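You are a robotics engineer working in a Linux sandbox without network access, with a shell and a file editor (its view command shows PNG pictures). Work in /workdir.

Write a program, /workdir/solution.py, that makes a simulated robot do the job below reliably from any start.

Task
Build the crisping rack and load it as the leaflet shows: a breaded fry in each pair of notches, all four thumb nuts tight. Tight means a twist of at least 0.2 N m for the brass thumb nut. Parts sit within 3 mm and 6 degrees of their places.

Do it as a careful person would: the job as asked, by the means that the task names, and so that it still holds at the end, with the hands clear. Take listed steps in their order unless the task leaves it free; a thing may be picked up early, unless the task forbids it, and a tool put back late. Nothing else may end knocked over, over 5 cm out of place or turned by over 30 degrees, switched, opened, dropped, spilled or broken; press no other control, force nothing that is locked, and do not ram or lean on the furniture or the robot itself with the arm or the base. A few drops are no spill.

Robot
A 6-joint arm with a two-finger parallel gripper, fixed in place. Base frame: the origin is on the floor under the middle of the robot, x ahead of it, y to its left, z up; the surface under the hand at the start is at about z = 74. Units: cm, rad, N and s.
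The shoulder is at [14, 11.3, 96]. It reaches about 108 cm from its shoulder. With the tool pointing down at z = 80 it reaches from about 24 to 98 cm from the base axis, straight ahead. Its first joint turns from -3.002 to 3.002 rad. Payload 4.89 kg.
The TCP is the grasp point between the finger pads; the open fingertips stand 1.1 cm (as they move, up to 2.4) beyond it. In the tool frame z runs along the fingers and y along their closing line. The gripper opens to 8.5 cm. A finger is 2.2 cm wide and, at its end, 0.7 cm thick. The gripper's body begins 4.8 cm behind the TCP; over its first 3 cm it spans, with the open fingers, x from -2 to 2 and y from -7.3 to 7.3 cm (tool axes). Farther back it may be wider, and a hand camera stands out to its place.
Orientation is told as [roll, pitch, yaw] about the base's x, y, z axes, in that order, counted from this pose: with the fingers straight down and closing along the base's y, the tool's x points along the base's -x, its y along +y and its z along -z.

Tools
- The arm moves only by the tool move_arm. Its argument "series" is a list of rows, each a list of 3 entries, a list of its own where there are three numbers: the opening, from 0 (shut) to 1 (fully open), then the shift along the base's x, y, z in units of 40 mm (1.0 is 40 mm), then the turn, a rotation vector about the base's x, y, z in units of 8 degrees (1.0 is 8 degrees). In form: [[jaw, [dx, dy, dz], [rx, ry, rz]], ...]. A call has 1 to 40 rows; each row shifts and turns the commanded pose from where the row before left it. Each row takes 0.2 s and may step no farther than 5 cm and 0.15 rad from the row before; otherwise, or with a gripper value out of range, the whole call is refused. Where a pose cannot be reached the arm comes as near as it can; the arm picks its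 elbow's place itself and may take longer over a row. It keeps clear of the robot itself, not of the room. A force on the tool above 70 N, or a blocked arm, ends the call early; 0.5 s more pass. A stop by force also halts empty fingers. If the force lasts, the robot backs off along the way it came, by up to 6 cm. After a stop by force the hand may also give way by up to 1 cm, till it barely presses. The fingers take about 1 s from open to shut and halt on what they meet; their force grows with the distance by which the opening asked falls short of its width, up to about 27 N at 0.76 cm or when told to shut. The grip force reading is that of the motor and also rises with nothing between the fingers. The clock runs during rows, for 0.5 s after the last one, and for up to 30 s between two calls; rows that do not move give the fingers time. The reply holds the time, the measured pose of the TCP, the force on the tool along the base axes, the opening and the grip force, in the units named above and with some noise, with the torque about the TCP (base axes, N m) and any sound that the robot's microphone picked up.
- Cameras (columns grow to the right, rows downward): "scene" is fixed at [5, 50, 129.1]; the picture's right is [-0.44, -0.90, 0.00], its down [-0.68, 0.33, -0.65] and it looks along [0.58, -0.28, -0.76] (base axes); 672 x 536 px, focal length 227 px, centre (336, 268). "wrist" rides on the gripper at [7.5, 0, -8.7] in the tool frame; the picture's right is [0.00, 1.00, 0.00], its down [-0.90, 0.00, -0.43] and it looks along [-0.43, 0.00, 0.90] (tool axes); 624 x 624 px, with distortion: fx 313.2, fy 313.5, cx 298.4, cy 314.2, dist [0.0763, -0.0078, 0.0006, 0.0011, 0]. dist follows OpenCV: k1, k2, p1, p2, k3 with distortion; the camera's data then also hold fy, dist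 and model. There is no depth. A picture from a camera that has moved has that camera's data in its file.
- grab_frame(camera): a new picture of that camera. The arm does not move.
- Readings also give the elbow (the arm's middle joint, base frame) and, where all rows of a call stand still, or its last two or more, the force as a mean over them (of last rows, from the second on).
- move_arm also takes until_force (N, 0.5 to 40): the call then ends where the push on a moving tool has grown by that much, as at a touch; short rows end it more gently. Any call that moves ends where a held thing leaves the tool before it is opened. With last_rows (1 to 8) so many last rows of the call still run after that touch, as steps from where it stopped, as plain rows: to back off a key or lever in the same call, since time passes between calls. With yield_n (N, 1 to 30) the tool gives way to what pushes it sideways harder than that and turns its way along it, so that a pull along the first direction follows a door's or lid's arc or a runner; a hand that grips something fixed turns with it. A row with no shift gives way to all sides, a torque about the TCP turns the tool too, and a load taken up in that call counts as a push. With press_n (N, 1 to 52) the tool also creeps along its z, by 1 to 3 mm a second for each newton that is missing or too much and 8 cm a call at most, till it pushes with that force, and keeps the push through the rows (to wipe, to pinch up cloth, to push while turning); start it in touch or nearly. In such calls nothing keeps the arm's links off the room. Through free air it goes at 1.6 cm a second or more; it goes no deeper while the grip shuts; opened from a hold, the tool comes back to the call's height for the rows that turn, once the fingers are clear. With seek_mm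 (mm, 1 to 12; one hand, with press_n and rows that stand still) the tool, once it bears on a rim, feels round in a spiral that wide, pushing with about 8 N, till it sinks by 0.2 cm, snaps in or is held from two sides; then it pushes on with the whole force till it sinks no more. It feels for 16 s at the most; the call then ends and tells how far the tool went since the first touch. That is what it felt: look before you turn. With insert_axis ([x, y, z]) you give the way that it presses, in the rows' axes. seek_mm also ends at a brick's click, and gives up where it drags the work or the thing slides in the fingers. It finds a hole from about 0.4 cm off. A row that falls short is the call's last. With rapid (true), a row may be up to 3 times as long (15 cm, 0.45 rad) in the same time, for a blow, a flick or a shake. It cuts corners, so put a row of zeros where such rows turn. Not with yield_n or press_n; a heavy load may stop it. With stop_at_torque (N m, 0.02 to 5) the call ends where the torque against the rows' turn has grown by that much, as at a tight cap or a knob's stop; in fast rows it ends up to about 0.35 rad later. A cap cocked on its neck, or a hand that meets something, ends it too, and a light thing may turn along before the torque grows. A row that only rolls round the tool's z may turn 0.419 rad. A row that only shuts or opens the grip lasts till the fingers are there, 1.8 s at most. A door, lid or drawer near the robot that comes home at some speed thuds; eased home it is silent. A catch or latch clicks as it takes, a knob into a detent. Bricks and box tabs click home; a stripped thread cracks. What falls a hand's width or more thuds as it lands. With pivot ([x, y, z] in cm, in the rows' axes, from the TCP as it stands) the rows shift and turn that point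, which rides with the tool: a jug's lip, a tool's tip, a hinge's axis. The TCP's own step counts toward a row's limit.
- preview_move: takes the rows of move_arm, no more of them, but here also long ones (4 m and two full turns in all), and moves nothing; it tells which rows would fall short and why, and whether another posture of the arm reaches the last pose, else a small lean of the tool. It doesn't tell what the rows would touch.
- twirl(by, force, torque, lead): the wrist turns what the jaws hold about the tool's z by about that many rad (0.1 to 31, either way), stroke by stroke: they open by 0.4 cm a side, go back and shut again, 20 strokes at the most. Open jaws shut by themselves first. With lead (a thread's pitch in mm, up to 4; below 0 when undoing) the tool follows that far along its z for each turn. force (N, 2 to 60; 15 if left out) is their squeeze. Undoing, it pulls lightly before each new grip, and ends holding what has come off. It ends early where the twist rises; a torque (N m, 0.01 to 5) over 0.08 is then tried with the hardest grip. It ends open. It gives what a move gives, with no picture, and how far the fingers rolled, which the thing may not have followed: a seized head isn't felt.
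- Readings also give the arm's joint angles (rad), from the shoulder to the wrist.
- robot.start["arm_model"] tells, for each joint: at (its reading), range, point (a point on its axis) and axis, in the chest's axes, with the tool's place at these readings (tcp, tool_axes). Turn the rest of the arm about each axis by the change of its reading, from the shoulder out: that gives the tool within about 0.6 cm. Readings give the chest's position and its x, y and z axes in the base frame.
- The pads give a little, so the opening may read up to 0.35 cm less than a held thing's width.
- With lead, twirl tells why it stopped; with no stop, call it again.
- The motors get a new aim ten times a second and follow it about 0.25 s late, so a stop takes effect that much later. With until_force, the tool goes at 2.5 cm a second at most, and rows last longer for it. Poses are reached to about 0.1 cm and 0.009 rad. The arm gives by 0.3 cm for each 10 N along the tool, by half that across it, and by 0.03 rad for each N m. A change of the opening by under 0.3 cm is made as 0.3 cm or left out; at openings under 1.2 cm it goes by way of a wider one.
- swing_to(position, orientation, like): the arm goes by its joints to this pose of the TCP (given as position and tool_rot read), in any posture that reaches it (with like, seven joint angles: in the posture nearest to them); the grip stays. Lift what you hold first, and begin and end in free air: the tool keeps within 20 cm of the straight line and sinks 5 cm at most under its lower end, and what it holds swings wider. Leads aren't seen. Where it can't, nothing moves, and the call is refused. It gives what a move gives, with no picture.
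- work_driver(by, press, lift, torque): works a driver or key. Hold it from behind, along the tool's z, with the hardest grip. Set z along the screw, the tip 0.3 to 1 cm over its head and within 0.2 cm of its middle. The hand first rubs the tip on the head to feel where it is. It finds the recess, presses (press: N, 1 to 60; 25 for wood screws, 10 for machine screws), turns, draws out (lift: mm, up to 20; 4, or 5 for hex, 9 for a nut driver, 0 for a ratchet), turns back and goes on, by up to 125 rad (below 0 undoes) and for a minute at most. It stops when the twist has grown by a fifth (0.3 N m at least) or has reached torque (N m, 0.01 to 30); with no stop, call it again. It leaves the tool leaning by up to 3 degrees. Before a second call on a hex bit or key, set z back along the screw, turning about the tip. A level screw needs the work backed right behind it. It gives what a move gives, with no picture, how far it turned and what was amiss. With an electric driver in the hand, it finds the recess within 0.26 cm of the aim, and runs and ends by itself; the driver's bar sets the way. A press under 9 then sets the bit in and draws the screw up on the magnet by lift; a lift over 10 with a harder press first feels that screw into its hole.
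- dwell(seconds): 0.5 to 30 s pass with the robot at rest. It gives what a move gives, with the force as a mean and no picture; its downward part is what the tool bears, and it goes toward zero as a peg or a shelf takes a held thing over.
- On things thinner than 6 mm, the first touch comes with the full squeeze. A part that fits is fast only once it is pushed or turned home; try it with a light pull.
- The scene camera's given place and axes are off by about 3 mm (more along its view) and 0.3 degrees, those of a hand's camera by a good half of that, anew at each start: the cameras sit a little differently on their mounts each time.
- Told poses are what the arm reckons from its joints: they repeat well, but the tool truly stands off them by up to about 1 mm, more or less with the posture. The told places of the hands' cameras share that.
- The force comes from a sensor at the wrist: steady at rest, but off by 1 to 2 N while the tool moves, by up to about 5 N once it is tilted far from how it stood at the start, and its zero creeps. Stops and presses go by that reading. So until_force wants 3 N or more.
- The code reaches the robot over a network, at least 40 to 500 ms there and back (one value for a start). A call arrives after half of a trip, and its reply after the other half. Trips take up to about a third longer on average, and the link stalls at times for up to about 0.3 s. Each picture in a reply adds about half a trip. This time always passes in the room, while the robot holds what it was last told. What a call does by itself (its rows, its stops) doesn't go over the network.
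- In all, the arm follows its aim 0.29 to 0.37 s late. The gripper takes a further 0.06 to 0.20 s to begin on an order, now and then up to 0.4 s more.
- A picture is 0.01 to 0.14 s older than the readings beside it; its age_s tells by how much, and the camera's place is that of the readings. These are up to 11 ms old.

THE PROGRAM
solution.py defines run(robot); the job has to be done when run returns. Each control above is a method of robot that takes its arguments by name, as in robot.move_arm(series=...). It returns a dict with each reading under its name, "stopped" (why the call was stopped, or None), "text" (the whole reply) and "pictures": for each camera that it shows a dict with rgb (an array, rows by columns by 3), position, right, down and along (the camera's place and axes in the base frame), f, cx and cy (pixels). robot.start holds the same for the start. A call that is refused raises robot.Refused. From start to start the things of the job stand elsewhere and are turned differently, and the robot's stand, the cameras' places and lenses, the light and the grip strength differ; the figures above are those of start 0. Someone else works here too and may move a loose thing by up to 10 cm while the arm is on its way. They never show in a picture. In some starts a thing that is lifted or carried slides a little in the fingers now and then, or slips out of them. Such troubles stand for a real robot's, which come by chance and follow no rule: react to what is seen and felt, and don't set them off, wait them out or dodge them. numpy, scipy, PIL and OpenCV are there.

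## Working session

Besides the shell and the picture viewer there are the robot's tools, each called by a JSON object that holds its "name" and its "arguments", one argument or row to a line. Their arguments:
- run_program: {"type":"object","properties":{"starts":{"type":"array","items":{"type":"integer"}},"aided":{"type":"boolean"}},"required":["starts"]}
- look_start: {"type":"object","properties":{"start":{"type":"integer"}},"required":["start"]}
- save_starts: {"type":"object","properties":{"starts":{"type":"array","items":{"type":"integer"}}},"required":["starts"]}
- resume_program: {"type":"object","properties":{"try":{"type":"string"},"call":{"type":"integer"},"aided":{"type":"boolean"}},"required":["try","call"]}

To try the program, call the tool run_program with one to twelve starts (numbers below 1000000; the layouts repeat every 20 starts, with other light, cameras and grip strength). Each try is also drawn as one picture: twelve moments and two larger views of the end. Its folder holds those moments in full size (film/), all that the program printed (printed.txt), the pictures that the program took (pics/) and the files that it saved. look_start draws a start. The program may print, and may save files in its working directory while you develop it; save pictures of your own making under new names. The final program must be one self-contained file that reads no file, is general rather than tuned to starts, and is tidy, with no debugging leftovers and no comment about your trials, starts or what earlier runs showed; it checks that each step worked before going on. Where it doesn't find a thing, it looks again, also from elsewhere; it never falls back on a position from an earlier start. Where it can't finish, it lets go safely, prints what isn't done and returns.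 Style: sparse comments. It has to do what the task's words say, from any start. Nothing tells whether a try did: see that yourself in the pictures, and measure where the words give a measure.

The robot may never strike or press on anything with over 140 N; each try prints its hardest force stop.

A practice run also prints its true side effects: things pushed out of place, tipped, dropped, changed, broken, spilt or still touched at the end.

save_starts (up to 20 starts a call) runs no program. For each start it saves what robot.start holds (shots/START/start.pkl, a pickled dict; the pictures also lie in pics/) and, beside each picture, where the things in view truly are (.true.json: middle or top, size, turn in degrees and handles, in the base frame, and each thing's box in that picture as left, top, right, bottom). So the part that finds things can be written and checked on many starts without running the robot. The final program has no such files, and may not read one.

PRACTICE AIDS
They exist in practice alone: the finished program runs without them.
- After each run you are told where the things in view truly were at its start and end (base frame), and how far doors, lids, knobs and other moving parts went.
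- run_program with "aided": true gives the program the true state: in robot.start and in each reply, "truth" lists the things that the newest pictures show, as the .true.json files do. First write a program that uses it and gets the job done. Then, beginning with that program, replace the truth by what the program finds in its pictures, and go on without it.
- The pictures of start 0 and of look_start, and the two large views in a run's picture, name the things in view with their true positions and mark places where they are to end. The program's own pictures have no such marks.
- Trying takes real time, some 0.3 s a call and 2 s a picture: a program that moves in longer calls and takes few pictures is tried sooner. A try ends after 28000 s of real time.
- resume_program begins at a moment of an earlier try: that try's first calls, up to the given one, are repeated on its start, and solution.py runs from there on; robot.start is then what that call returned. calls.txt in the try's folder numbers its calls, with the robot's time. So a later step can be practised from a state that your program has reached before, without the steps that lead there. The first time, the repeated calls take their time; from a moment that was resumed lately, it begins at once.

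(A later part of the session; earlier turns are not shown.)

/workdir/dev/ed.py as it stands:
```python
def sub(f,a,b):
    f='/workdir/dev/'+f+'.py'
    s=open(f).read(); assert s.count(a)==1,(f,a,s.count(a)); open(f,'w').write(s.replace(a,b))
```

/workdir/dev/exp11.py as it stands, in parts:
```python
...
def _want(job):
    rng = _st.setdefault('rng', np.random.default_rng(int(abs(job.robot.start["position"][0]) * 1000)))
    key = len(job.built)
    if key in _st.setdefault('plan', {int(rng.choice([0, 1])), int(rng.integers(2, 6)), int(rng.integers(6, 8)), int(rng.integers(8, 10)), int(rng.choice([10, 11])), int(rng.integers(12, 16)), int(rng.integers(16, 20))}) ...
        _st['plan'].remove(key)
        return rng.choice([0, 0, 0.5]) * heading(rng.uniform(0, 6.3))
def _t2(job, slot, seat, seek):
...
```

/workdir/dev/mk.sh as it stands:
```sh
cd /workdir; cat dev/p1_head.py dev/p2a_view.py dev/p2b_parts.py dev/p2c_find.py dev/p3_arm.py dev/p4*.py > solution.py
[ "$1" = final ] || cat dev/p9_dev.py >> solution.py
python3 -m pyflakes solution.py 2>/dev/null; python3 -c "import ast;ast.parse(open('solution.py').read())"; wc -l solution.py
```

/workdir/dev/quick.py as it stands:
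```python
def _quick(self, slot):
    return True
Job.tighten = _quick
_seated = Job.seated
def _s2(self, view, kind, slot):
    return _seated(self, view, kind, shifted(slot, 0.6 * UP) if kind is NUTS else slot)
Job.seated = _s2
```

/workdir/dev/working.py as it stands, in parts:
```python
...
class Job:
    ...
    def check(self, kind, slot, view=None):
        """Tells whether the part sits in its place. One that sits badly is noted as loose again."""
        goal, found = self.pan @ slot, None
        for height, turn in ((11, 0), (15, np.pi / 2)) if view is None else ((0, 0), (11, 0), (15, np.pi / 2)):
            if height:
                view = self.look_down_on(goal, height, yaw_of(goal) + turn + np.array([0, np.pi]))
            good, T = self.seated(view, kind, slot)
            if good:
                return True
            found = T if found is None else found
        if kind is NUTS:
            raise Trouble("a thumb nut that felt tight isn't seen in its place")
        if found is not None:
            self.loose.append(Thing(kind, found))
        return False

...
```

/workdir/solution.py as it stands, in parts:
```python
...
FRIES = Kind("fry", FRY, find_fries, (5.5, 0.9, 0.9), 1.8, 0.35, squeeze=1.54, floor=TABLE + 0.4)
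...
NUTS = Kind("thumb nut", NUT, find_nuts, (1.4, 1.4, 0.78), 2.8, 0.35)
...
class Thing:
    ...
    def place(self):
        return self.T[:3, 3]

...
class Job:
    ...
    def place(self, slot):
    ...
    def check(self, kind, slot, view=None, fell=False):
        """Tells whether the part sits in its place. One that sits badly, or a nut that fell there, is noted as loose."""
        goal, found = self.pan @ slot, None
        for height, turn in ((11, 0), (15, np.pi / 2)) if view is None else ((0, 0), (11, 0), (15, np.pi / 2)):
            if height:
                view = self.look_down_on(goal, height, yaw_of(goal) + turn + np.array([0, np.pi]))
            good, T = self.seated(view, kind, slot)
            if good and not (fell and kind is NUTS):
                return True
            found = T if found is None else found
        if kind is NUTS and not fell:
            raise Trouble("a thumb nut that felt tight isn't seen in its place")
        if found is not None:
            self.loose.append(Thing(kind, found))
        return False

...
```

```bash
cd /workdir; for s in 12 13 15 17; do echo == $s; grep -A60 "DROP" runs/035_start$s/log.txt | grep -E "DROP|seated|< check|> pick|TRUE|< fill" | cut -c1-170 | awk '/DROP/{n=0} n<8{print} {n++}'; done
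```

```text
== 12
  DROP rail [-0.34  0.37  0.  ]
  TRUE notched rail [54.8, 26.6, 77.1] 135.0 0
  = seated view rail <0.00 -3.60 3.10|0.000 0.000 0.000> -> (True <54.86 26.63 77.04|0.000 0.000 2.355>) sup 0.88 seen 0.75
 < check {'fell': True} -> True 
< fill -> <0.00 -3.60 3.10|0.000 0.000 0.000> 
 > pick rail<43.68 54.57 74.90|0.000 0.000 2.518> <0.00 3.60 3.10|0.000 0.000 0.000>
   TRUE notched rail [49.8, 21.5, 87.3] 135.0 0
 TRUE notched rail [49.8, 21.5, 77.1] 135.0 0
  DROP fry [-0.  0.  0.]
  TRUE breaded fry [47.6, 28.7, 77.9] -45.0 0
  = seated view fry <6.60 0.00 3.90|0.000 0.000 1.571> -> (True <47.63 28.71 77.90|0.000 0.000 -2.361>) sup 1.00 seen 1.00
 < check {'fell': True} -> True 
< fill -> <6.60 0.00 3.90|0.000 0.000 1.571> 
 > pick spacer<60.09 35.33 76.00|0.000 0.000 0.000> <11.50 -3.60 6.00|0.000 0.000 0.000>
   TRUE rack spacer [46.7, 34.7, 88.5] -95.0 0
 TRUE rack spacer [46.7, 34.7, 80.0] -95.0 0
  DROP spacer [-0. -0.  0.]
  TRUE rack spacer [41.7, 29.7, 80.0] -55.0 0
  = seated view spacer <11.50 3.60 6.00|0.000 0.000 0.000> -> (True <41.71 29.73 80.29|0.000 0.000 2.355>) sup 0.71 seen 1.00
 < check {'fell': True} -> True 
< fill -> <11.50 3.60 6.00|0.000 0.000 0.000> 
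 > pick spacer<33.98 54.01 76.00|0.000 0.000 0.000> <-11.50 -3.60 6.00|0.000 0.000 0.000>
   TRUE rack spacer [63.0, 18.4, 88.6] -149.0 0
 TRUE rack spacer [63.1, 18.4, 80.0] -151.0 0
  DROP spacer [-0.01 -0.5   0.  ]
  TRUE rack spacer [52.7, 14.4, 76.0] 165.0 109
  = seated view spacer <-11.50 3.60 6.00|0.000 0.000 0.000> -> (False None) sup 0.30 seen 1.00
  = seated view spacer <-11.50 3.60 6.00|0.000 0.000 0.000> -> (False None) sup 0.50 seen 1.00
 < check {'fell': True} -> False 
== 13
  DROP rail [-0. -0.  0.]
  TRUE notched rail [67.6, 17.8, 77.1] -45.0 0
  = seated view rail <0.00 3.60 3.10|0.000 0.000 0.000> -> (True <67.52 17.68 77.02|0.000 0.000 2.363>) sup 0.87 seen 0.77
 < check {'fell': True} -> True 
< fill -> <0.00 3.60 3.10|0.000 0.000 0.000> 
 > pick fry<86.68 5.23 75.30|0.000 0.000 0.692> <-6.60 0.00 3.90|0.000 0.000 1.571>
   TRUE breaded fry [72.4, 13.2, 87.4] -45.0 0
  TRUE breaded fry [74.9, 15.7, 77.9] -45.0 0
  DROP fry [-0. -0.  0.]
  TRUE breaded fry [71.7, 18.7, 77.9] -44.0 0
  = seated view fry <-2.20 0.00 3.90|0.000 0.000 1.571> -> (True <71.63 18.60 77.90|0.000 0.000 -2.346>) sup 1.00 seen 1.00
 < check {'fell': True} -> True 
< fill -> <-2.20 0.00 3.90|0.000 0.000 1.571> 
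 > pick fry<90.11 1.29 75.30|0.000 0.000 0.758> <2.20 0.00 3.90|0.000 0.000 1.571>
   TRUE breaded fry [66.1, 19.4, 87.3] -44.0 0
  TRUE breaded fry [68.5, 21.8, 77.9] -44.0 0
  DROP spacer [-0.29 -0.4   0.  ]
  TRUE rack spacer [61.6, 27.0, 76.7] 157.0 145
  = seated view spacer <11.50 -3.60 6.00|0.000 0.000 0.000> -> (False None) sup 0.42 seen 1.00
  = seated view spacer <11.50 -3.60 6.00|0.000 0.000 0.000> -> (False None) sup 0.39 seen 1.00
 < check {'fell': True} -> False 
== 15
  DROP rail [-0. -0.  0.]
  TRUE notched rail [61.0, 19.1, 77.1] -48.0 0
  = seated view rail <0.00 3.60 3.10|0.000 0.000 0.000> -> (True <61.07 19.07 77.04|0.000 0.000 2.304>) sup 0.89 seen 0.75
 < check {'fell': True} -> True 
< fill -> <0.00 3.60 3.10|0.000 0.000 0.000> 
 > pick fry<81.76 5.70 75.30|0.000 0.000 0.943> <-6.60 0.00 3.90|0.000 0.000 1.571>
   TRUE breaded fry [65.5, 14.2, 87.5] -48.0 0
  TRUE breaded fry [68.1, 16.6, 77.9] -48.0 0
  DROP fry [-0.43  0.25  0.  ]
  TRUE breaded fry [59.1, 26.3, 78.0] -48.0 15
  = seated view fry <6.60 0.00 3.90|0.000 0.000 1.571> -> (False <59.19 26.15 77.90|0.000 0.000 -2.410>) sup 0.90 seen 1.00
  = seated view fry <6.60 0.00 3.90|0.000 0.000 1.571> -> (True <59.29 26.21 77.90|0.000 0.000 -2.389>) sup 0.71 seen 1.00
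 < check {'fell': True} -> True 
< fill -> <6.60 0.00 3.90|0.000 0.000 1.571> 
 > pick spacer<55.48 40.71 76.00|0.000 0.000 0.000> <11.50 -3.60 6.00|0.000 0.000 0.000>
   TRUE rack spacer [58.7, 32.4, 88.4] -70.0 0
  DROP spacer [-0.46 -0.2   0.  ]
  TRUE rack spacer [50.8, 25.7, 76.2] -44.0 116
  TRUE breaded fry [59.1, 26.3, 78.0] -48.0 13
  = seated view spacer <11.50 3.60 6.00|0.000 0.000 0.000> -> (False None) sup 0.49 seen 1.00
  = seated view spacer <11.50 3.60 6.00|0.000 0.000 0.000> -> (False None) sup 0.43 seen 1.00
 < check {'fell': True} -> False 
 > pick spacer<59.95 43.62 76.00|0.000 0.000 0.000> <11.50 3.60 6.00|0.000 0.000 0.000>
 TRUE rack spacer [53.2, 27.7, 80.0] 30.0 0
== 17
  DROP rail [-0.32 -0.38  0.  ]
  TRUE notched rail [54.4, 28.4, 75.4] -47.0 180
  = seated view rail <0.00 3.60 3.10|0.000 0.000 0.000> -> (False None) sup 0.14 seen 0.77
  = seated view rail <0.00 3.60 3.10|0.000 0.000 0.000> -> (False None) sup 0.18 seen 1.00
 < check {'fell': True} -> False 
 > pick rail<31.99 48.85 74.90|0.000 0.000 -0.765> <0.00 3.60 3.10|0.000 0.000 0.000>
   TRUE notched rail [56.6, 30.2, 87.3] 133.0 0
 TRUE notched rail [56.7, 30.2, 77.1] 133.0 0
  DROP fry [ 0. -0.  0.]
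  TRUE breaded fry [57.7, 34.3, 77.9] -48.0 0
  = seated view fry <2.20 0.00 3.90|0.000 0.000 1.571> -> (True <57.58 34.30 77.90|0.000 0.000 -2.400>) sup 1.00 seen 1.00
 < check {'fell': True} -> True 
< fill -> <2.20 0.00 3.90|0.000 0.000 1.571> 
 > pick fry<85.55 4.43 75.30|0.000 0.000 0.555> <6.60 0.00 3.90|0.000 0.000 1.571>
   TRUE breaded fry [52.2, 35.2, 87.3] -47.0 0
  TRUE breaded fry [54.7, 37.5, 77.9] -47.0 0
  DROP spacer [-0.5  -0.05  0.  ]
  TRUE rack spacer [45.4, 30.8, 74.9] 12.0 90
  = seated view spacer <11.50 3.60 6.00|0.000 0.000 0.000> -> (False None) sup 0.43 seen 1.00
  = seated view spacer <11.50 3.60 6.00|0.000 0.000 0.000> -> (False None) sup 0.46 seen 1.00
 < check {'fell': True} -> False 
 > pick fallen spacer<45.29 30.84 74.95|0.000 0.000 1.790> <11.50 3.60 6.00|0.000 0.000 0.000>
  TRUE rack spacer [34.5, 48.8, 76.0] -142.0 0
 > pick spacer<34.33 48.79 76.00|0.000 0.000 0.000> <11.50 3.60 6.00|0.000 0.000 0.000>
  DROP spacer [-0. -0.  0.]
  TRUE rack spacer [64.4, 21.7, 80.0] 84.0 0
  = seated view spacer <-11.50 3.60 6.00|0.000 0.000 0.000> -> (False <64.26 21.78 80.60|0.000 0.000 2.316>) sup 0.63 seen 1.00
  = seated view spacer <-11.50 3.60 6.00|0.000 0.000 0.000> -> (True <64.26 21.70 80.27|0.000 0.000 2.314>) sup 0.77 seen 1.00
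 < check {'fell': True} -> True 
< fill -> <-11.50 3.60 6.00|0.000 0.000 0.000> 
 > pick spacer<21.73 35.05 76.00|0.000 0.000 0.000> <-11.50 -3.60 6.00|0.000 0.000 0.000>
   TRUE rack spacer [69.7, 26.6, 88.7] 21.0 0
  DROP rail [-0. -0.  0.]
  TRUE notched rail [62.0, 35.0, 82.9] 133.0 0
  = seated view rail <0.00 -3.60 8.90|0.000 0.000 0.000> -> (True <61.83 35.14 82.85|0.000 0.000 2.315>) sup 0.84 seen 0.75
 < check {'fell': True} -> True 
< fill -> <0.00 -3.60 8.90|0.000 0.000 0.000> 
 > pick upturned rail<53.21 26.74 78.57|-0.000 -0.018 -0.841> <0.00 3.60 8.90|0.000 0.000 0.000>
```

```bash
cd /workdir; grep -h "seated view spacer" runs/03[1-4]*/log.txt runs/025*/log.txt | sed 's/.*-> (\(True\|False\).*sup \([0-9.]*\).*/\1 \2/' | sort | uniq -c; python3 dev/digest.py 034_start302 034_start309 034_start311
```

```text
      1 True 0.50
      1 True 0.55
      3 True 0.57
      2 True 0.58
      3 True 0.59
      2 True 0.60
      3 True 0.61
      6 True 0.62
      9 True 0.63
      6 True 0.64
      8 True 0.65
      6 True 0.66
     11 True 0.67
      6 True 0.68
     12 True 0.69
     10 True 0.70
     12 True 0.71
      6 True 0.72
      7 True 0.73
      7 True 0.74
      5 True 0.75
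     12 True 0.76
      4 True 0.77
      4 True 0.78
      1 True 0.79
      1 True 0.80
      1 True 0.81
      2 True 0.82
== 034_start302 real 2426.9 {'grab_frame': 151.6, 'move_arm': 688.0, 'twirl': 1546.8} 36.1
   mount <-0.09 -0.25 0.30|-0.005 -0.001 -0.003> pan <54.49 24. leaflet <70.47 40.96 74.00|0.000 0.000 -0.747> | found ffffffffrrrrssstttt
   #29 rail < thread_on -> False
   #49 rail < thread_on -> False
   #154 spacer > search spacer
   #168 spacer held x 0.01 dz 0.36 pitch -0.010 sup 0.92
   #196 rail < thread_on -> False
   held rail 0.87 seat rail 0.70 held fry 0.92 seat fry 0.81 held spacer 0.87 seat spacer 0.60 held thumb 1.00 seat thumb 0.70 | fry grip (4.3, 7.8) ['38/3', '38/3', '38/3', '38/3']
== 034_start309 real 2339.5 {'grab_frame': 143.8, 'move_arm': 636.9, 'twirl': 1516.6} 34.5
   mount <0.08 0.15 0.43|-0.000 -0.001 0.000> pan <52.83 29.66  leaflet <69.40 43.96 74.00|0.000 0.000 -0.861> | found ffffffffrrrrsssstttt
   #118 spacer = close_in fallen spacer<45.79 55.41 74.95|0.000 0.000 0.759> <11.50 -3.60 6.00|0.000 0.00
   #118 spacer < pick -> False
   #118 spacer > search spacer
   held rail 0.82 seat rail 0.80 held fry 1.00 seat fry 0.80 held spacer 0.86 seat spacer 0.70 held thumb 0.95 seat thumb 0.87 | fry grip (3.6, 6.7) ['38/3', '38/3', '38/3', '38/3']
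== 034_start311 real 2424.2 {'grab_frame': 158.6, 'move_arm': 662.3, 'twirl': 1558.9} 35.2
   mount <-0.12 0.31 -0.08|0.003 -0.003 -0.000> pan <51.56 17.6 leaflet <69.96 37.00 74.00|0.000 0.000 -0.747> | found ffffffffrrrrsssstttt
   #40 rail held x 0.04 dz -0.16 pitch 0.047 sup 0.63
   #53 fry held x 0.00 dz -0.12 pitch -0.127 sup 0.98
   #56 fry held x 0.00 dz -0.12 pitch -0.127 sup 1.00
   #147 spacer = close_in fallen spacer<54.61 55.87 74.95|0.000 0.000 0.039> <-11.50 -3.60 6.00|0.000 0.0
   #147 spacer < pick -> False
   #147 spacer > search spacer
   #183 rail held x 0.09 dz 0.17 pitch -0.069 sup 0.71
   #245 thumb held x -0.42 dz 0.35 pitch -0.446 sup 1.00
   held rail 0.63 seat rail 0.79 held fry 0.98 seat fry 0.83 held spacer 0.91 seat spacer 0.69 held thumb 0.95 seat thumb 0.79 | fry grip (3.2, 5.2) ['38/3', '39/3', '38/3', '38/3']
```

```bash
cd /workdir; awk '/> place/{c++} c==1' runs/034_start302/log.txt | head -48 | cut -c1-260; grep -n "mount" runs/034_start302/log.txt; cat runs/034_start302/*.txt | grep -i -m3 "truly\|pan middle" | cut -c1-300; ls runs/034_start302
```

```text
 > place <0.00 -3.60 3.10|0.000 0.000 0.000>
  > line_up <0.00 -3.60 3.10|0.000 0.000 0.000> 3.14
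   #25 move_arm 8  t 55.2 [35.21, 49.11, 89.13] [0.002, -0.002, 2.342] F [0.0, 0.2, -1.4] gap 1.39 31.9 
   #26 move_arm 26  t 61.3 [57.01, 26.96, 89.1] [-0.002, 0.0, -0.756] F [0.5, 0.6, -1.5] gap 1.39 32.1 
   #27 picture wrist
   = see_held view -> True sup 0.87 seen 0.87 held <0.05 -0.08 1.77|-0.000 -0.000 0.001> at <56.92 26.93 87.33|-0.002 -0.000 -0.757>
   = follow_pan view -> True sup 0.98 seen 0.55 <54.56 24.38 74.00|0.000 0.000 2.387>
  < line_up -> <57.11 27.03 78.87|-0.000 0.000 -0.753> 
  > thread_on <0.00 -3.60 3.10|0.000 0.000 0.000> <57.11 27.03 78.87|-0.000 0.000 -0.753> False
   #28 move_arm 2  t 63.5 [57.13, 27.03, 88.44] [0.0, 0.0, -0.756] F [0.3, -0.2, -1.1] gap 1.39 32.4 
   #29 move_arm 21 {'until_force': 8.0} t 65.0 [57.11, 27.1, 87.76] [0.0, 0.0, -0.756] F [0.3, 0.3, -1.2] gap 1.39 31.5 stopped in row 4: the force on the tool changed by as much as was asked; the commanded pose now lies on the row's line, as far along as the 
   = lower <57.11 27.03 78.37|-0.000 0.000 -0.753> 8.00 -> 9.39 
  < thread_on -> False 
  > line_up <0.00 -3.60 3.10|0.000 0.000 0.000> 3.14
   #30 move_arm 1  t 66.0 [57.16, 27.06, 89.16] [0.0, 0.0, -0.756] F [0.4, -0.1, -1.4] gap 1.39 31.4 
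   #31 move_arm 2  t 67.2 [57.17, 27.05, 89.17] [0.0, 0.0, -0.756] F [0.8, 0.0, -1.2] gap 1.39 31.8 
   #32 picture wrist
   = see_held view -> True sup 0.88 seen 0.86 held <0.05 -0.10 1.76|-0.000 -0.003 0.003> at <57.07 27.01 87.41|0.000 -0.003 -0.759>
   = follow_pan view -> True sup 0.99 seen 0.54 <54.53 24.37 74.00|0.000 0.000 2.387>
  < line_up -> <57.10 27.02 78.86|0.000 0.003 -0.752> 
  > thread_on <0.00 -3.60 3.10|0.000 0.000 0.000> <57.10 27.02 78.86|0.000 0.003 -0.752> True
   #33 move_arm 2  t 69.3 [57.16, 27.05, 88.49] [0.0, 0.0, -0.756] F [0.7, -0.1, -1.0] gap 1.39 32.1 
   #34 move_arm 21 {'until_force': 8.0} t 70.7 [57.14, 27.09, 87.74] [-0.002, 0.002, -0.756] F [-1.2, 0.6, -1.1] gap 1.39 31.2 stopped in row 4: the force on the tool changed by as much as was asked; the commanded pose now lies on the row's line, as far along 
   = lower <57.10 27.02 78.36|0.000 0.003 -0.752> 8.00 -> 9.38 
   #35 move_arm 4 {'press_n': 6.0, 'seek_mm': 3.0} t 83.5 [57.09, 27.12, 79.77] [0.0, 0.0, -0.756] F [0.5, -0.2, -1.0] gap 1.39 31.5 
   #36 move_arm 3 {'until_force': 8.0} t 85.1 [57.09, 27.09, 78.86] [0.0, 0.0, -0.754] F [0.3, 0.0, 0.3] gap 1.39 31.8 stopped in row 3: the force on the tool changed by as much as was asked; the commanded pose now lies on the row's line, as far along as the t
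   = lower <57.09 27.12 78.36|0.000 0.000 -0.756> 8.00 -> 0.50 
  < thread_on -> True 
  #37 move_arm 3  t 86.7 [57.09, 27.1, 78.86] [0.0, 0.0, -0.754] F [0.4, -0.2, 0.3] gap 2.45 0.0 
 < place -> True 
 #38 move_arm 7  t 89.0 [57.07, 27.04, 88.89] [0.0, 0.0, -0.754] F [0.5, -0.1, 0.1] gap 2.45 0.1 
 #39 picture wrist
 > check rail <0.00 -3.60 3.10|0.000 0.000 0.000> view
  = follow_pan view -> True sup 0.95 seen 0.60 <54.53 24.38 74.00|0.000 0.000 2.386>
  = seated view rail <0.00 -3.60 3.10|0.000 0.000 0.000> -> (True <57.02 27.05 77.16|0.000 0.000 2.386>) sup 0.81 seen 1.00
 < check -> True 
< fill -> <0.00 -3.60 3.10|0.000 0.000 0.000> 
> fill rail (<0.00 3.60 3.10|0.000 0.000 0.000>)
 = choose rail (<0.00 3.60 3.10|0.000 0.000 0.000>) -> (rail<25.11 33.97 74.90|0.000 0.000 2.292> <0.00 3.60 3.10|0.000 0.000 0.000>) 
 > pick rail<25.11 33.97 74.90|0.000 0.000 2.292> <0.00 3.60 3.10|0.000 0.000 0.000>
  #40 move_arm 14  t 93.0 [25.15, 33.89, 88.91] [0.002, 0.005, -0.846] F [0.5, 0.1, 0.6] gap 2.96 0.1 
  #41 picture wrist
  stock 4 of ffffffffrrrssstttt
  = close_in rail<25.08 34.07 74.90|0.000 0.000 -0.850> <0.00 3.60 3.10|0.000 0.000 0.000> -> grasp(-1.83 <25.08 34.07 76.72|0.000 0.000 -0.850> 2.9 rail) 
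  #42 move_arm 7  t 97.4 [25.07, 34.03, 79.2] [0.0, 0.005, -0.846] F [0.5, 0.4, 0.0] gap 2.96 0.1 
  #43 move_arm 5 {'until_force': 4.0} t 99.2 [25.07, 34.0, 76.7] [0.002, -0.004, -0.846] F [0.2, 0.0, 0.4] gap 2.96 0.1 
  = lower <25.08 34.07 76.72|0.000 0.000 -0.850> 4.00 -> 0.00 
  #44 move_arm 3  t 101.1 [25.06, 34.01, 76.71] [0.002, -0.004, -0.846] F [0.3, -0.5, 0.6] gap 1.39 31.9 
33:mount <-0.09 -0.25 0.30|-0.005 -0.001 -0.003> pan <54.49 24.35 74.00|0.000 0.000 2.388> leaflet <70.47 40.96 74.00|0.000 0.000 -0.747>
cal.pkl
calls.txt
film
film.png
log.txt
pics
printed.txt
solution.py
```

```bash
cd /workdir; cat > /tmp/e.py <<'EOF'
exec(open('/workdir/dev/ed.py').read())
sub('p4_job','''        """Tells whether the part sits in its place. One that sits badly, or a nut that fell there, is noted as loose."""
''','''        """Tells whether the part sits in its place. One that sits badly is noted as loose again.

        So is a nut or a fry that merely fell there.
        """
''')
sub('p4_job','''not (fell and kind is NUTS)''','''not (fell and kind in (NUTS, FRIES))''')
sub('exp11','''rng.choice([0, 0, 0.5]) * heading''','''(0.4 if job.kind is FRIES else 0.0) * heading''')
EOF
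python3 /tmp/e.py; sh dev/mk.sh; cat dev/quick.py dev/exp11.py >> solution.py
```

```text
1625 solution.py
```

{"name": "run_program", "arguments": {
  "starts": [14,16,18,19],
  "aided": true
}}

```text
start 14: the program ran to its end; ended at 2142 s after 1199 calls; force stops 0; side effects: none; picture: runs/036_start14/film.png
truly, at the start (base frame, cm): drip pan middle [70.6, 33.6, 79.6], turned -51.0 degrees; notched rail middle [39.2, 31.7, 74.9], turned 148.0 degrees; rack spacer middle [51.8, 75.2, 76.0], turned 96.0 degrees; notched rail middle [36.9, 45.1, 74.9], turned -40.0 degrees; rack spacer middle [62.0, 70.5, 76.0], turned -74.0 degrees; notched rail middle [39.8, 49.1, 74.9], turned -46.0 degrees; rack spacer middle [52.1, 63.8, 76.0], turned 175.0 degrees; notched rail middle [46.3, 54.3, 74.9], turned -45.0 degrees; rack spacer middle [57.4, 26.9, 76.0], turned 49.0 degrees; breaded fry middle [76.9, 7.2, 75.3], turned -40.0 degrees; breaded fry middle [80.7, 3.7, 75.3], turned -44.0 degrees; breaded fry middle [84.6, 0.2, 75.3], turned -41.0 degrees; breaded fry middle [88.4, -3.3, 75.3], turned -45.0 degrees; breaded fry middle [85.9, 17.1, 75.3], turned -43.0 degrees; breaded fry middle [89.8, 13.6, 75.3], turned -39.0 degrees; breaded fry middle [93.6, 10.1, 75.3], turned -44.0 degrees
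truly, at the end (base frame, cm): drip pan middle [70.8, 33.4, 79.6], turned -51.0 degrees; notched rail middle [73.6, 35.7, 77.1], turned 129.0 degrees; rack spacer middle [75.2, 22.2, 80.0], turned 83.0 degrees; notched rail middle [68.0, 31.2, 82.9], turned -51.0 degrees; rack spacer middle [80.8, 26.7, 80.0], turned -79.0 degrees; notched rail middle [73.6, 35.7, 82.9], turned -51.0 degrees; rack spacer middle [66.4, 44.6, 80.0], turned 169.0 degrees; notched rail middle [68.0, 31.1, 77.1], turned -51.0 degrees; rack spacer middle [60.8, 40.1, 80.0], turned 44.0 degrees; breaded fry middle [72.2, 31.7, 77.9], turned -51.0 degrees; breaded fry middle [69.5, 35.2, 77.9], turned -51.0 degrees; breaded fry middle [66.7, 38.6, 77.9], turned -51.0 degrees; breaded fry middle [78.0, 28.5, 84.6], turned -51.0 degrees; breaded fry middle [74.8, 28.3, 77.9], turned -51.0 degrees; breaded fry middle [69.6, 35.2, 83.7], turned 138.0 degrees; breaded fry middle [74.9, 28.3, 83.7], turned -50.0 degrees
Stopped: no fry is to be seen where the hand can take it
Not done: 1 of the upper fries

start 16: the program ran to its end; ended at 851 s after 438 calls; force stops 0; side effects: none; picture: runs/036_start16/film.png
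truly, at the start (base frame, cm): drip pan middle [65.9, 23.7, 79.6], turned -44.0 degrees; notched rail middle [29.2, 29.4, 74.9], turned -43.0 degrees; rack spacer middle [57.6, 57.8, 76.0], turned 37.0 degrees; notched rail middle [34.1, 36.2, 74.9], turned 147.0 degrees; rack spacer middle [60.0, 60.9, 76.0], turned -127.0 degrees; notched rail middle [41.6, 41.9, 74.9], turned -43.0 degrees; rack spacer middle [52.8, 56.3, 76.0], turned -109.0 degrees; notched rail middle [47.2, 48.6, 74.9], turned -40.0 degrees; rack spacer middle [67.0, 41.7, 76.0], turned 95.0 degrees; breaded fry middle [78.3, 0.7, 75.3], turned -46.0 degrees; breaded fry middle [81.8, -3.2, 75.3], turned -50.0 degrees; breaded fry middle [85.3, -7.1, 75.3], turned -47.0 degrees; breaded fry middle [88.7, -10.9, 75.3], turned -51.0 degrees; breaded fry middle [88.3, 9.6, 75.3], turned -49.0 degrees; breaded fry middle [91.8, 5.7, 75.3], turned -45.0 degrees; breaded fry middle [95.2, 1.9, 75.3], turned -50.0 degrees
truly, at the end (base frame, cm): drip pan middle [65.9, 23.7, 79.6], turned -44.0 degrees; notched rail middle [63.4, 21.1, 82.9], turned -44.0 degrees; rack spacer middle [76.7, 18.3, 80.0], turned 16.0 degrees; notched rail middle [68.4, 26.4, 82.9], turned 136.0 degrees; rack spacer middle [71.8, 13.2, 80.0], turned -125.0 degrees; notched rail middle [63.5, 21.1, 77.1], turned -44.0 degrees; rack spacer middle [55.1, 29.1, 80.0], turned -112.0 degrees; notched rail middle [68.4, 26.3, 77.1], turned -44.0 degrees; rack spacer middle [60.1, 34.3, 80.0], turned 98.0 degrees; breaded fry middle [91.6, 5.5, 75.3], turned -45.0 degrees; breaded fry middle [67.5, 22.2, 77.9], turned -44.0 degrees; breaded fry middle [61.2, 28.3, 77.9], turned -44.0 degrees; breaded fry middle [88.7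, -10.9, 75.3], turned -51.0 degrees; breaded fry middle [70.7, 19.2, 77.9], turned -44.0 degrees; breaded fry middle [91.8, 5.7, 77.1], turned -45.0 degrees; breaded fry middle [64.3, 25.2, 77.9], turned -44.0 degrees
Stopped: no thumb nut is to be seen where the hand can take it
Not done: 1 of the thumb nuts, 4 of the upper fries

start 18: the program ran to its end; ended at 1372 s after 675 calls; force stops 0; side effects: none; picture: runs/036_start18/film.png
truly, at the start (base frame, cm): drip pan middle [59.4, 24.0, 79.6], turned -45.0 degrees; notched rail middle [21.4, 30.9, 74.9], turned -39.0 degrees; rack spacer middle [43.6, 40.3, 76.0], turned 24.0 degrees; notched rail middle [27.8, 38.1, 74.9], turned -53.0 degrees; rack spacer middle [35.5, 17.0, 76.0], turned 55.0 degrees; notched rail middle [35.2, 41.7, 74.9], turned -48.0 degrees; rack spacer middle [67.0, 36.7, 76.0], turned -162.0 degrees; notched rail middle [50.4, 51.3, 74.9], turned 136.0 degrees; rack spacer middle [42.1, 45.0, 76.0], turned 131.0 degrees; breaded fry middle [73.1, -2.1, 75.3], turned -35.0 degrees; breaded fry middle [77.3, -5.2, 75.3], turned -39.0 degrees; breaded fry middle [81.5, -8.3, 75.3], turned -36.0 degrees; breaded fry middle [85.6, -11.4, 75.3], turned -40.0 degrees; breaded fry middle [81.1, 8.6, 75.3], turned -38.0 degrees; breaded fry middle [85.3, 5.5, 75.3], turned -34.0 degrees; breaded fry middle [89.5, 2.4, 75.3], turned -39.0 degrees
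truly, at the end (base frame, cm): drip pan middle [59.4, 24.0, 79.6], turned -45.0 degrees; notched rail middle [21.4, 30.9, 74.9], turned -39.0 degrees; rack spacer middle [43.6, 40.3, 76.0], turned 24.0 degrees; notched rail middle [27.8, 38.1, 74.9], turned -53.0 degrees; rack spacer middle [35.5, 17.0, 76.0], turned 55.0 degrees; notched rail middle [56.9, 21.5, 77.1], turned -45.0 degrees; rack spacer middle [67.0, 36.7, 76.0], turned -162.0 degrees; notched rail middle [62.0, 26.6, 77.1], turned 135.0 degrees; rack spacer middle [42.1, 45.0, 76.0], turned 131.0 degrees; breaded fry middle [60.9, 22.4, 77.9], turned -45.0 degrees; breaded fry middle [57.9, 25.6, 77.9], turned -45.0 degrees; breaded fry middle [81.5, -8.3, 75.3], turned -36.0 degrees; breaded fry middle [85.6, -11.4, 75.3], turned -40.0 degrees; breaded fry middle [64.0, 19.4, 77.9], turned -45.0 degrees; breaded fry middle [55.4, 29.4, 77.9], turned -45.0 degrees; breaded fry middle [54.9, 28.8, 79.7], turned -45.0 degrees
Stopped: a fry would not go into its place
Not done: 1 of the lower fries, 4 of the spacers, 2 of the upper rails, 4 of the thumb nuts, 4 of the upper fries

start 19: the program ran to its end; ended at 1237 s after 664 calls; force stops 0; side effects: none; picture: runs/036_start19/film.png
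truly, at the start (base frame, cm): drip pan middle [58.1, -23.6, 79.6], turned -87.0 degrees; notched rail middle [41.9, 3.0, 74.9], turned -88.0 degrees; rack spacer middle [77.4, 18.3, 76.0], turned 41.0 degrees; notched rail middle [47.0, 5.5, 74.9], turned -91.0 degrees; rack spacer middle [66.2, -4.6, 76.0], turned -162.0 degrees; notched rail middle [51.8, 8.3, 74.9], turned 87.0 degrees; rack spacer middle [81.7, 4.9, 76.0], turned 34.0 degrees; notched rail middle [61.7, 7.1, 74.9], turned -89.0 degrees; rack spacer middle [37.0, 8.6, 76.0], turned -75.0 degrees; breaded fry middle [52.6, -50.8, 75.3], turned -93.0 degrees; breaded fry middle [52.1, -56.0, 75.3], turned -97.0 degrees; breaded fry middle [51.6, -61.1, 75.3], turned -94.0 degrees; breaded fry middle [51.2, -66.3, 75.3], turned -98.0 degrees; breaded fry middle [65.9, -52.0, 75.3], turned -96.0 degrees; breaded fry middle [65.5, -57.2, 75.3], turned -92.0 degrees; breaded fry middle [65.0, -62.3, 75.3], turned -97.0 degrees
truly, at the end (base frame, cm): drip pan middle [58.2, -23.6, 79.6], turned -87.0 degrees; notched rail middle [54.5, -23.9, 77.1], turned -87.0 degrees; rack spacer middle [77.4, 18.3, 76.0], turned 41.0 degrees; notched rail middle [47.0, 5.5, 74.9], turned -91.0 degrees; rack spacer middle [66.2, -4.6, 76.0], turned -162.0 degrees; notched rail middle [51.8, 8.3, 74.9], turned 87.0 degrees; rack spacer middle [81.7, 4.9, 76.0], turned 34.0 degrees; notched rail middle [61.8, -23.5, 77.1], turned -87.0 degrees; rack spacer middle [37.0, 8.6, 76.0], turned -75.0 degrees; breaded fry middle [58.4, -30.3, 77.9], turned -87.0 degrees; breaded fry middle [59.2, -21.4, 77.9], turned -87.0 degrees; breaded fry middle [51.6, -61.1, 75.3], turned -94.0 degrees; breaded fry middle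 [51.2, -66.3, 75.3], turned -98.0 degrees; breaded fry middle [58.3, -25.9, 77.9], turned -87.0 degrees; breaded fry middle [58.0, -21.5, 79.7], turned -87.0 degrees; breaded fry middle [64.8, -62.5, 75.3], turned -96.0 degrees
Stopped: a fry would not go into its place
Not done: 2 of the lower fries, 4 of the spacers, 2 of the upper rails, 4 of the thumb nuts, 4 of the upper fries
```

```bash
cd /workdir; for s in 18 19; do echo == $s; grep -A130 "DROP fry" runs/036_start$s/log.txt | grep -E "DROP|seated|< check|> pick|< pick|TRUE|< fill|close_in|< lay|= lower|< search|stock" | cut -c1-170 | head -48; done
```

```text
== 18
  DROP fry [ 0.4  -0.05  0.  ]
  TRUE breaded fry [55.0, 28.7, 77.9] -46.0 0
  = seated view fry <6.60 0.00 3.90|0.000 0.000 1.571> -> (True <54.90 28.68 77.90|0.000 0.000 -2.366>) sup 1.00 seen 1.00
  = seated view fry <6.60 0.00 3.90|0.000 0.000 1.571> -> (False <54.96 28.73 77.90|0.000 0.000 -2.365>) sup 1.00 seen 1.00
 < check {'fell': True} -> False 
  stock 2 of fffffrrsssstttt
  stock 4 of fffffrrsssstttt
  stock 4 of fffffrrsssstttt
  stock 8 of fffffrrsssstttt
  stock 8 of fffffrrsssstttt
  stock 7 of fffffrrsssstttt
  stock 5 of fffffrrsssstttt
  stock 1 of fffffrrsssstttt
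  stock 6 of fffffrrsssstttt
  stock 4 of fffffrrsssstttt
  stock 7 of fffffrrsssstttt
  stock 4 of fffffrrsssstttt
  stock 3 of fffffrrsssstttt
  stock 7 of fffffrrsssstttt
  stock 2 of fffffrrsssstttt
  stock 4 of fffffrrsssstttt
  stock 5 of fffffrrsssstttt
  stock 6 of fffffrrsssstttt
  stock 4 of fffffrrsssstttt
  stock 2 of fffffrrsssstttt
  stock 5 of fffffrrsssstttt
  stock 1 of fffffrrsssstttt
  stock 4 of fffffrrsssstttt
 < search {'everywhere': True} -> True 
 > pick fry<89.49 2.37 75.30|0.000 0.000 0.897> <6.60 0.00 3.90|0.000 0.000 1.571>
  stock 1 of ffffrrsssstttt
  = close_in fry<89.41 2.31 75.30|0.000 0.000 0.898> <6.60 0.00 3.90|0.000 0.000 1.571> -> grasp(-2.17 <89.41 2.31 77.17|0.000 0.000 0.898> 3.3 fry) 
  = lower <89.41 2.31 77.17|0.000 0.000 0.898> 4.00 -> 0.00 
 < pick -> True 
   TRUE breaded fry [52.3, 26.4, 87.3] -45.0 0
   = lower <54.65 28.66 79.78|0.000 0.000 0.786> 3.50 -> 1.68 
  < lay -> False 
   = lower <54.64 28.64 79.78|0.000 0.000 0.788> 3.50 -> 1.67 
  < lay -> False 
== 19
  DROP fry [ 0.34 -0.21  0.  ]
  TRUE breaded fry [58.4, -21.6, 77.9] -87.0 0
  = seated view fry <2.20 0.00 3.90|0.000 0.000 1.571> -> (False <58.39 -21.61 77.90|0.000 0.000 -3.088>) sup 1.00 seen 1.00
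  = seated view fry <2.20 0.00 3.90|0.000 0.000 1.571> -> (False <58.40 -21.62 77.90|0.000 0.000 -3.085>) sup 1.00 seen 1.00
 < check {'fell': True} -> False 
  stock 2 of ffffffrrsssstttt
  stock 5 of ffffffrrsssstttt
  stock 3 of ffffffrrsssstttt
  stock 6 of ffffffrrsssstttt
  stock 8 of ffffffrrsssstttt
  stock 7 of ffffffrrsssstttt
  stock 7 of ffffffrrsssstttt
  stock 4 of ffffffrrsssstttt
  stock 6 of ffffffrrsssstttt
  stock 4 of ffffffrrsssstttt
  stock 6 of ffffffrrsssstttt
  stock 4 of ffffffrrsssstttt
  stock 4 of ffffffrrsssstttt
  stock 8 of ffffffrrsssstttt
  stock 2 of ffffffrrsssstttt
  stock 5 of ffffffrrsssstttt
  stock 2 of ffffffrrsssstttt
  stock 4 of ffffffrrsssstttt
  stock 4 of ffffffrrsssstttt
  stock 3 of ffffffrrsssstttt
  stock 8 of ffffffrrsssstttt
  stock 4 of ffffffrrsssstttt
  stock 4 of ffffffrrsssstttt
 < search {'everywhere': True} -> True 
 > pick fry<65.44 -57.29 75.30|0.000 0.000 3.096> <2.20 0.00 3.90|0.000 0.000 1.571>
  stock 3 of fffffrrsssstttt
  = close_in fry<65.47 -57.18 75.30|0.000 0.000 3.105> <2.20 0.00 3.90|0.000 0.000 1.571> -> grasp(-2.15 <65.47 -57.18 77.17|0.000 0.000 -0.037> 3.3 fry) 
  = lower <65.47 -57.18 77.17|0.000 0.000 -0.037> 4.00 -> 0.00 
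 < pick -> True 
   = lower <58.01 -21.46 79.87|0.000 0.000 0.056> 3.50 -> 1.64 
  < lay -> False 
   TRUE breaded fry [54.5, -21.7, 87.6] -87.0 0
   = lower <57.99 -21.45 79.87|0.000 0.000 0.056> 3.50 -> 1.50 
  < lay -> False 
```

```bash
cd /workdir; echo 16; grep -A200 "DROP thumb" runs/036_start16/log.txt | grep -E "DROP|seated|< check|> pick|< pick|TRUE|< fill|close_in|< lay|< search|choose" | cut -c1-170 | head -30; echo 14;  grep -A90 "DROP fry" runs/036_start14/log.txt | grep -E "DROP|seated|< check|> pick|< pick|TRUE|< fill|close_in|< lay|< search" | cut -c1-170 | head -50
```

```text
16
  DROP thumb nut [-0.  0.  0.]
  = seated view thumb nut <-11.50 3.60 11.18|0.000 0.000 0.000> -> (True <71.73 13.23 85.34|0.000 0.000 2.377>) sup 0.93 seen 1.00
  = seated view thumb nut <-11.50 3.60 11.18|0.000 0.000 0.000> -> (True <71.70 13.20 85.20|0.000 0.000 2.377>) sup 0.99 seen 1.00
 < check {'fell': True} -> False 
 < search {'everywhere': True} -> False 
 = choose thumb nut (<-11.50 -3.60 10.58|0.000 0.000 0.000> <-11.50 3.60 10.58|0.000 0.000 0.000>) -> (thumb nut<84.63 24.59 74.78|0.000 0.000 0.000> <-11.50 -3.60 10.58|
 > pick thumb nut<84.63 24.59 74.78|0.000 0.000 0.000> <-11.50 -3.60 10.58|0.000 0.000 0.000>
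  = close_in thumb nut<84.66 24.61 74.78|0.000 0.000 0.000> <-11.50 -3.60 10.58|0.000 0.000 0.000> -> grasp(-1.77 <84.66 24.61 76.77|0.000 0.000 1.309> 4.3 thumb nut) 
 < pick -> True 
  = seated view thumb nut <-11.50 -3.60 11.18|0.000 0.000 0.000> -> (True <76.72 18.40 85.20|0.000 0.000 2.376>) sup 1.00 seen 1.00
 < check -> True 
< fill -> <-11.50 -3.60 10.58|0.000 0.000 0.000> 
 = choose thumb nut (<-11.50 3.60 10.58|0.000 0.000 0.000>) -> (None None) 
 < search -> False 
14
  DROP fry [ 0.4 -0.   0. ]
  TRUE breaded fry [72.3, 32.0, 77.9] -51.0 0
  = seated view fry <-2.20 0.00 3.90|0.000 0.000 1.571> -> (False <72.31 31.91 77.90|0.000 0.000 -2.463>) sup 1.00 seen 1.00
  = seated view fry <-2.20 0.00 3.90|0.000 0.000 1.571> -> (False <72.33 31.92 77.90|0.000 0.000 -2.461>) sup 1.00 seen 1.00
 < check {'fell': True} -> False 
 < search {'everywhere': True} -> True 
 > pick fry<93.66 9.83 75.30|0.000 0.000 0.792> <-2.20 0.00 3.90|0.000 0.000 1.571>
  = close_in fry<93.58 10.02 75.30|0.000 0.000 0.798> <-2.20 0.00 3.90|0.000 0.000 1.571> -> grasp(-2.26 <93.58 10.02 77.17|0.000 0.000 0.798> 3.3 fry) 
  DROP fry [0.25 0.31 0.  ]
  TRUE breaded fry [72.2, 32.1, 83.7] -51.0 0
  = seated view fry <-2.20 0.00 9.70|0.000 0.000 1.571> -> (False <72.14 32.04 83.70|0.000 0.000 -2.466>) sup 1.00 seen 1.00
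  = seated view fry <-2.20 0.00 9.70|0.000 0.000 1.571> -> (False <72.18 32.07 83.70|0.000 0.000 -2.464>) sup 0.93 seen 1.00
 < check {'fell': True} -> False 
 < search {'everywhere': True} -> True 
 > pick fry<97.51 6.43 75.30|0.000 0.000 0.859> <-2.20 0.00 9.70|0.000 0.000 1.571>
  = close_in fry<97.40 6.51 75.30|0.000 0.000 0.855> <-2.20 0.00 9.70|0.000 0.000 1.571> -> grasp(-1.49 <97.27 6.35 77.31|-0.000 -0.150 0.855> 3.3 fry) 
```

```bash
cd /workdir; grep -n -E "lay ->|TRUE breaded|> pick|< pick|put_down|left the tool|seated|see_held" runs/036_start18/log.txt | sed -n 32,100p | cut -c1-190
```

```text
260:  < lay -> True 
267:  TRUE breaded fry [57.9, 25.6, 77.9] -45.0 0
269:  = seated view fry <2.20 0.00 3.90|0.000 0.000 1.571> -> (True <57.81 25.57 77.90|0.000 0.000 -2.353>) sup 1.00 seen 1.00
274: > pick fry<85.29 5.54 75.30|0.000 0.000 0.985> <6.60 0.00 3.90|0.000 0.000 1.571>
283: < pick -> True 
289:   TRUE breaded fry [52.3, 26.2, 87.4] -45.0 0
290:   = see_held view -> True sup 1.00 seen 0.85 held <-0.00 0.00 1.82|0.000 0.000 0.000> at <52.24 26.20 87.39|0.000 0.000 0.785>
304:  TRUE breaded fry [55.0, 28.7, 77.9] -46.0 0
306:  = seated view fry <6.60 0.00 3.90|0.000 0.000 1.571> -> (True <54.90 28.68 77.90|0.000 0.000 -2.366>) sup 1.00 seen 1.00
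310:  = seated view fry <6.60 0.00 3.90|0.000 0.000 1.571> -> (False <54.96 28.73 77.90|0.000 0.000 -2.365>) sup 1.00 seen 1.00
384: > pick fry<89.49 2.37 75.30|0.000 0.000 0.897> <6.60 0.00 3.90|0.000 0.000 1.571>
393: < pick -> True 
399:   TRUE breaded fry [52.3, 26.4, 87.3] -45.0 0
400:   = see_held view -> True sup 1.00 seen 0.84 held <0.00 -0.00 1.80|0.000 0.000 -0.000> at <52.24 26.28 87.37|0.003 -0.002 0.784>
407:  < lay -> False 
412:   = see_held view -> True sup 1.00 seen 0.83 held <0.00 -0.00 1.80|0.000 0.000 -0.000> at <52.24 26.23 87.42|0.003 -0.002 0.784>
419:  < lay -> False 
424:   = see_held view -> True sup 1.00 seen 0.84 held <0.00 -0.00 1.80|0.000 0.000 -0.000> at <52.18 26.16 87.36|-0.005 0.000 0.785>
431:  < lay -> False 
436:   = see_held view -> True sup 1.00 seen 0.84 held <0.00 -0.00 1.80|0.000 0.000 -0.000> at <52.16 26.18 87.47|-0.005 0.000 0.785>
443:  < lay -> False 
445: > put_down
453: < put_down -> None 
461: > pick fry<89.43 2.39 75.30|0.000 0.000 0.897> <6.60 0.00 3.90|0.000 0.000 1.571>
470: < pick -> True 
476:   = see_held view -> True sup 1.00 seen 0.84 held <-0.05 0.00 1.91|0.000 0.000 -0.000> at <52.21 26.15 87.45|-0.003 0.000 0.789>
483:  < lay -> False 
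488:   = see_held view -> True sup 1.00 seen 0.84 held <-0.05 0.00 1.91|0.000 0.000 -0.000> at <52.19 26.20 87.43|-0.002 -0.002 0.789>
495:  < lay -> False 
500:   = see_held view -> True sup 1.00 seen 0.84 held <-0.05 0.00 1.91|0.000 0.000 -0.000> at <52.21 26.14 87.43|-0.002 0.000 0.787>
507:  < lay -> False 
512:   = see_held view -> True sup 1.00 seen 0.84 held <-0.05 0.00 1.91|0.000 0.000 -0.000> at <52.18 26.12 87.42|0.002 0.003 0.787>
519:  < lay -> False 
521: > put_down
529: < put_down -> None 
537: > pick fry<89.46 2.37 75.30|0.000 0.000 0.898> <6.60 0.00 3.90|0.000 0.000 1.571>
546: < pick -> True 
552:   = see_held view -> True sup 1.00 seen 0.83 held <-0.01 -0.00 1.87|0.000 0.000 0.000> at <52.21 26.14 87.44|-0.002 -0.002 0.786>
559:  < lay -> False 
564:   TRUE breaded fry [52.1, 26.2, 87.6] -45.0 0
565:   = see_held view -> True sup 1.00 seen 0.83 held <-0.01 -0.00 1.87|0.000 0.000 0.000> at <52.15 26.14 87.46|-0.001 -0.002 0.785>
572:  < lay -> False 
577:   = see_held view -> True sup 1.00 seen 0.84 held <0.08 0.02 1.80|0.000 -0.047 -0.001> at <52.11 26.11 87.50|-0.000 -0.045 0.787>
584:  < lay -> False 
589:   TRUE breaded fry [52.3, 26.2, 87.7] -45.0 0
590:   = see_held view -> True sup 1.00 seen 0.62 held <0.15 0.03 1.73|0.000 -0.123 -0.001> at <52.17 26.14 87.48|0.003 -0.074 0.786>
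597:  < lay -> False 
599: > put_down
607: < put_down -> None 
615: > pick fry<89.43 2.23 75.30|0.000 0.000 0.903> <6.60 0.00 3.90|0.000 0.000 1.571>
624: < pick -> True 
630:   = see_held view -> True sup 1.00 seen 0.84 held <-0.03 0.00 1.94|0.000 0.000 -0.000> at <52.17 26.16 87.46|-0.002 0.000 0.789>
637:  < lay -> False 
642:   = see_held view -> True sup 1.00 seen 0.84 held <-0.03 0.00 1.94|0.000 0.000 -0.000> at <52.22 26.12 87.43|-0.002 0.000 0.789>
649:  < lay -> False 
654:   = see_held view -> True sup 1.00 seen 0.85 held <0.05 0.02 1.90|0.000 -0.052 -0.000> at <52.15 26.09 87.42|-0.002 -0.052 0.789>
661:  < lay -> False 
666:   TRUE breaded fry [55.0, 28.9, 77.9] -45.0 0
667:   = see_held view -> True sup 1.00 seen 0.64 held <0.12 0.03 1.82|0.000 -0.132 0.001> at <52.12 26.14 87.57|-0.002 -0.081 0.789>
674:  < lay -> False 
676: > put_down
684: < put_down -> None 
689:  TRUE breaded fry [89.4, 2.2, 75.3] -38.0 0
693: > pick fry<89.37 2.22 75.30|0.000 0.000 0.901> <6.60 0.00 3.90|0.000 0.000 1.571>
702: < pick -> True 
708:   = see_held view -> True sup 1.00 seen 0.84 held <-0.00 0.00 1.85|0.000 0.000 -0.000> at <52.23 26.11 87.38|0.004 -0.002 0.791>
715:  < lay -> False 
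720:   = see_held view -> True sup 1.00 seen 0.84 held <-0.00 0.00 1.85|0.000 0.000 -0.000> at <52.23 26.13 87.47|0.004 -0.002 0.791>
727:  < lay -> False 
```

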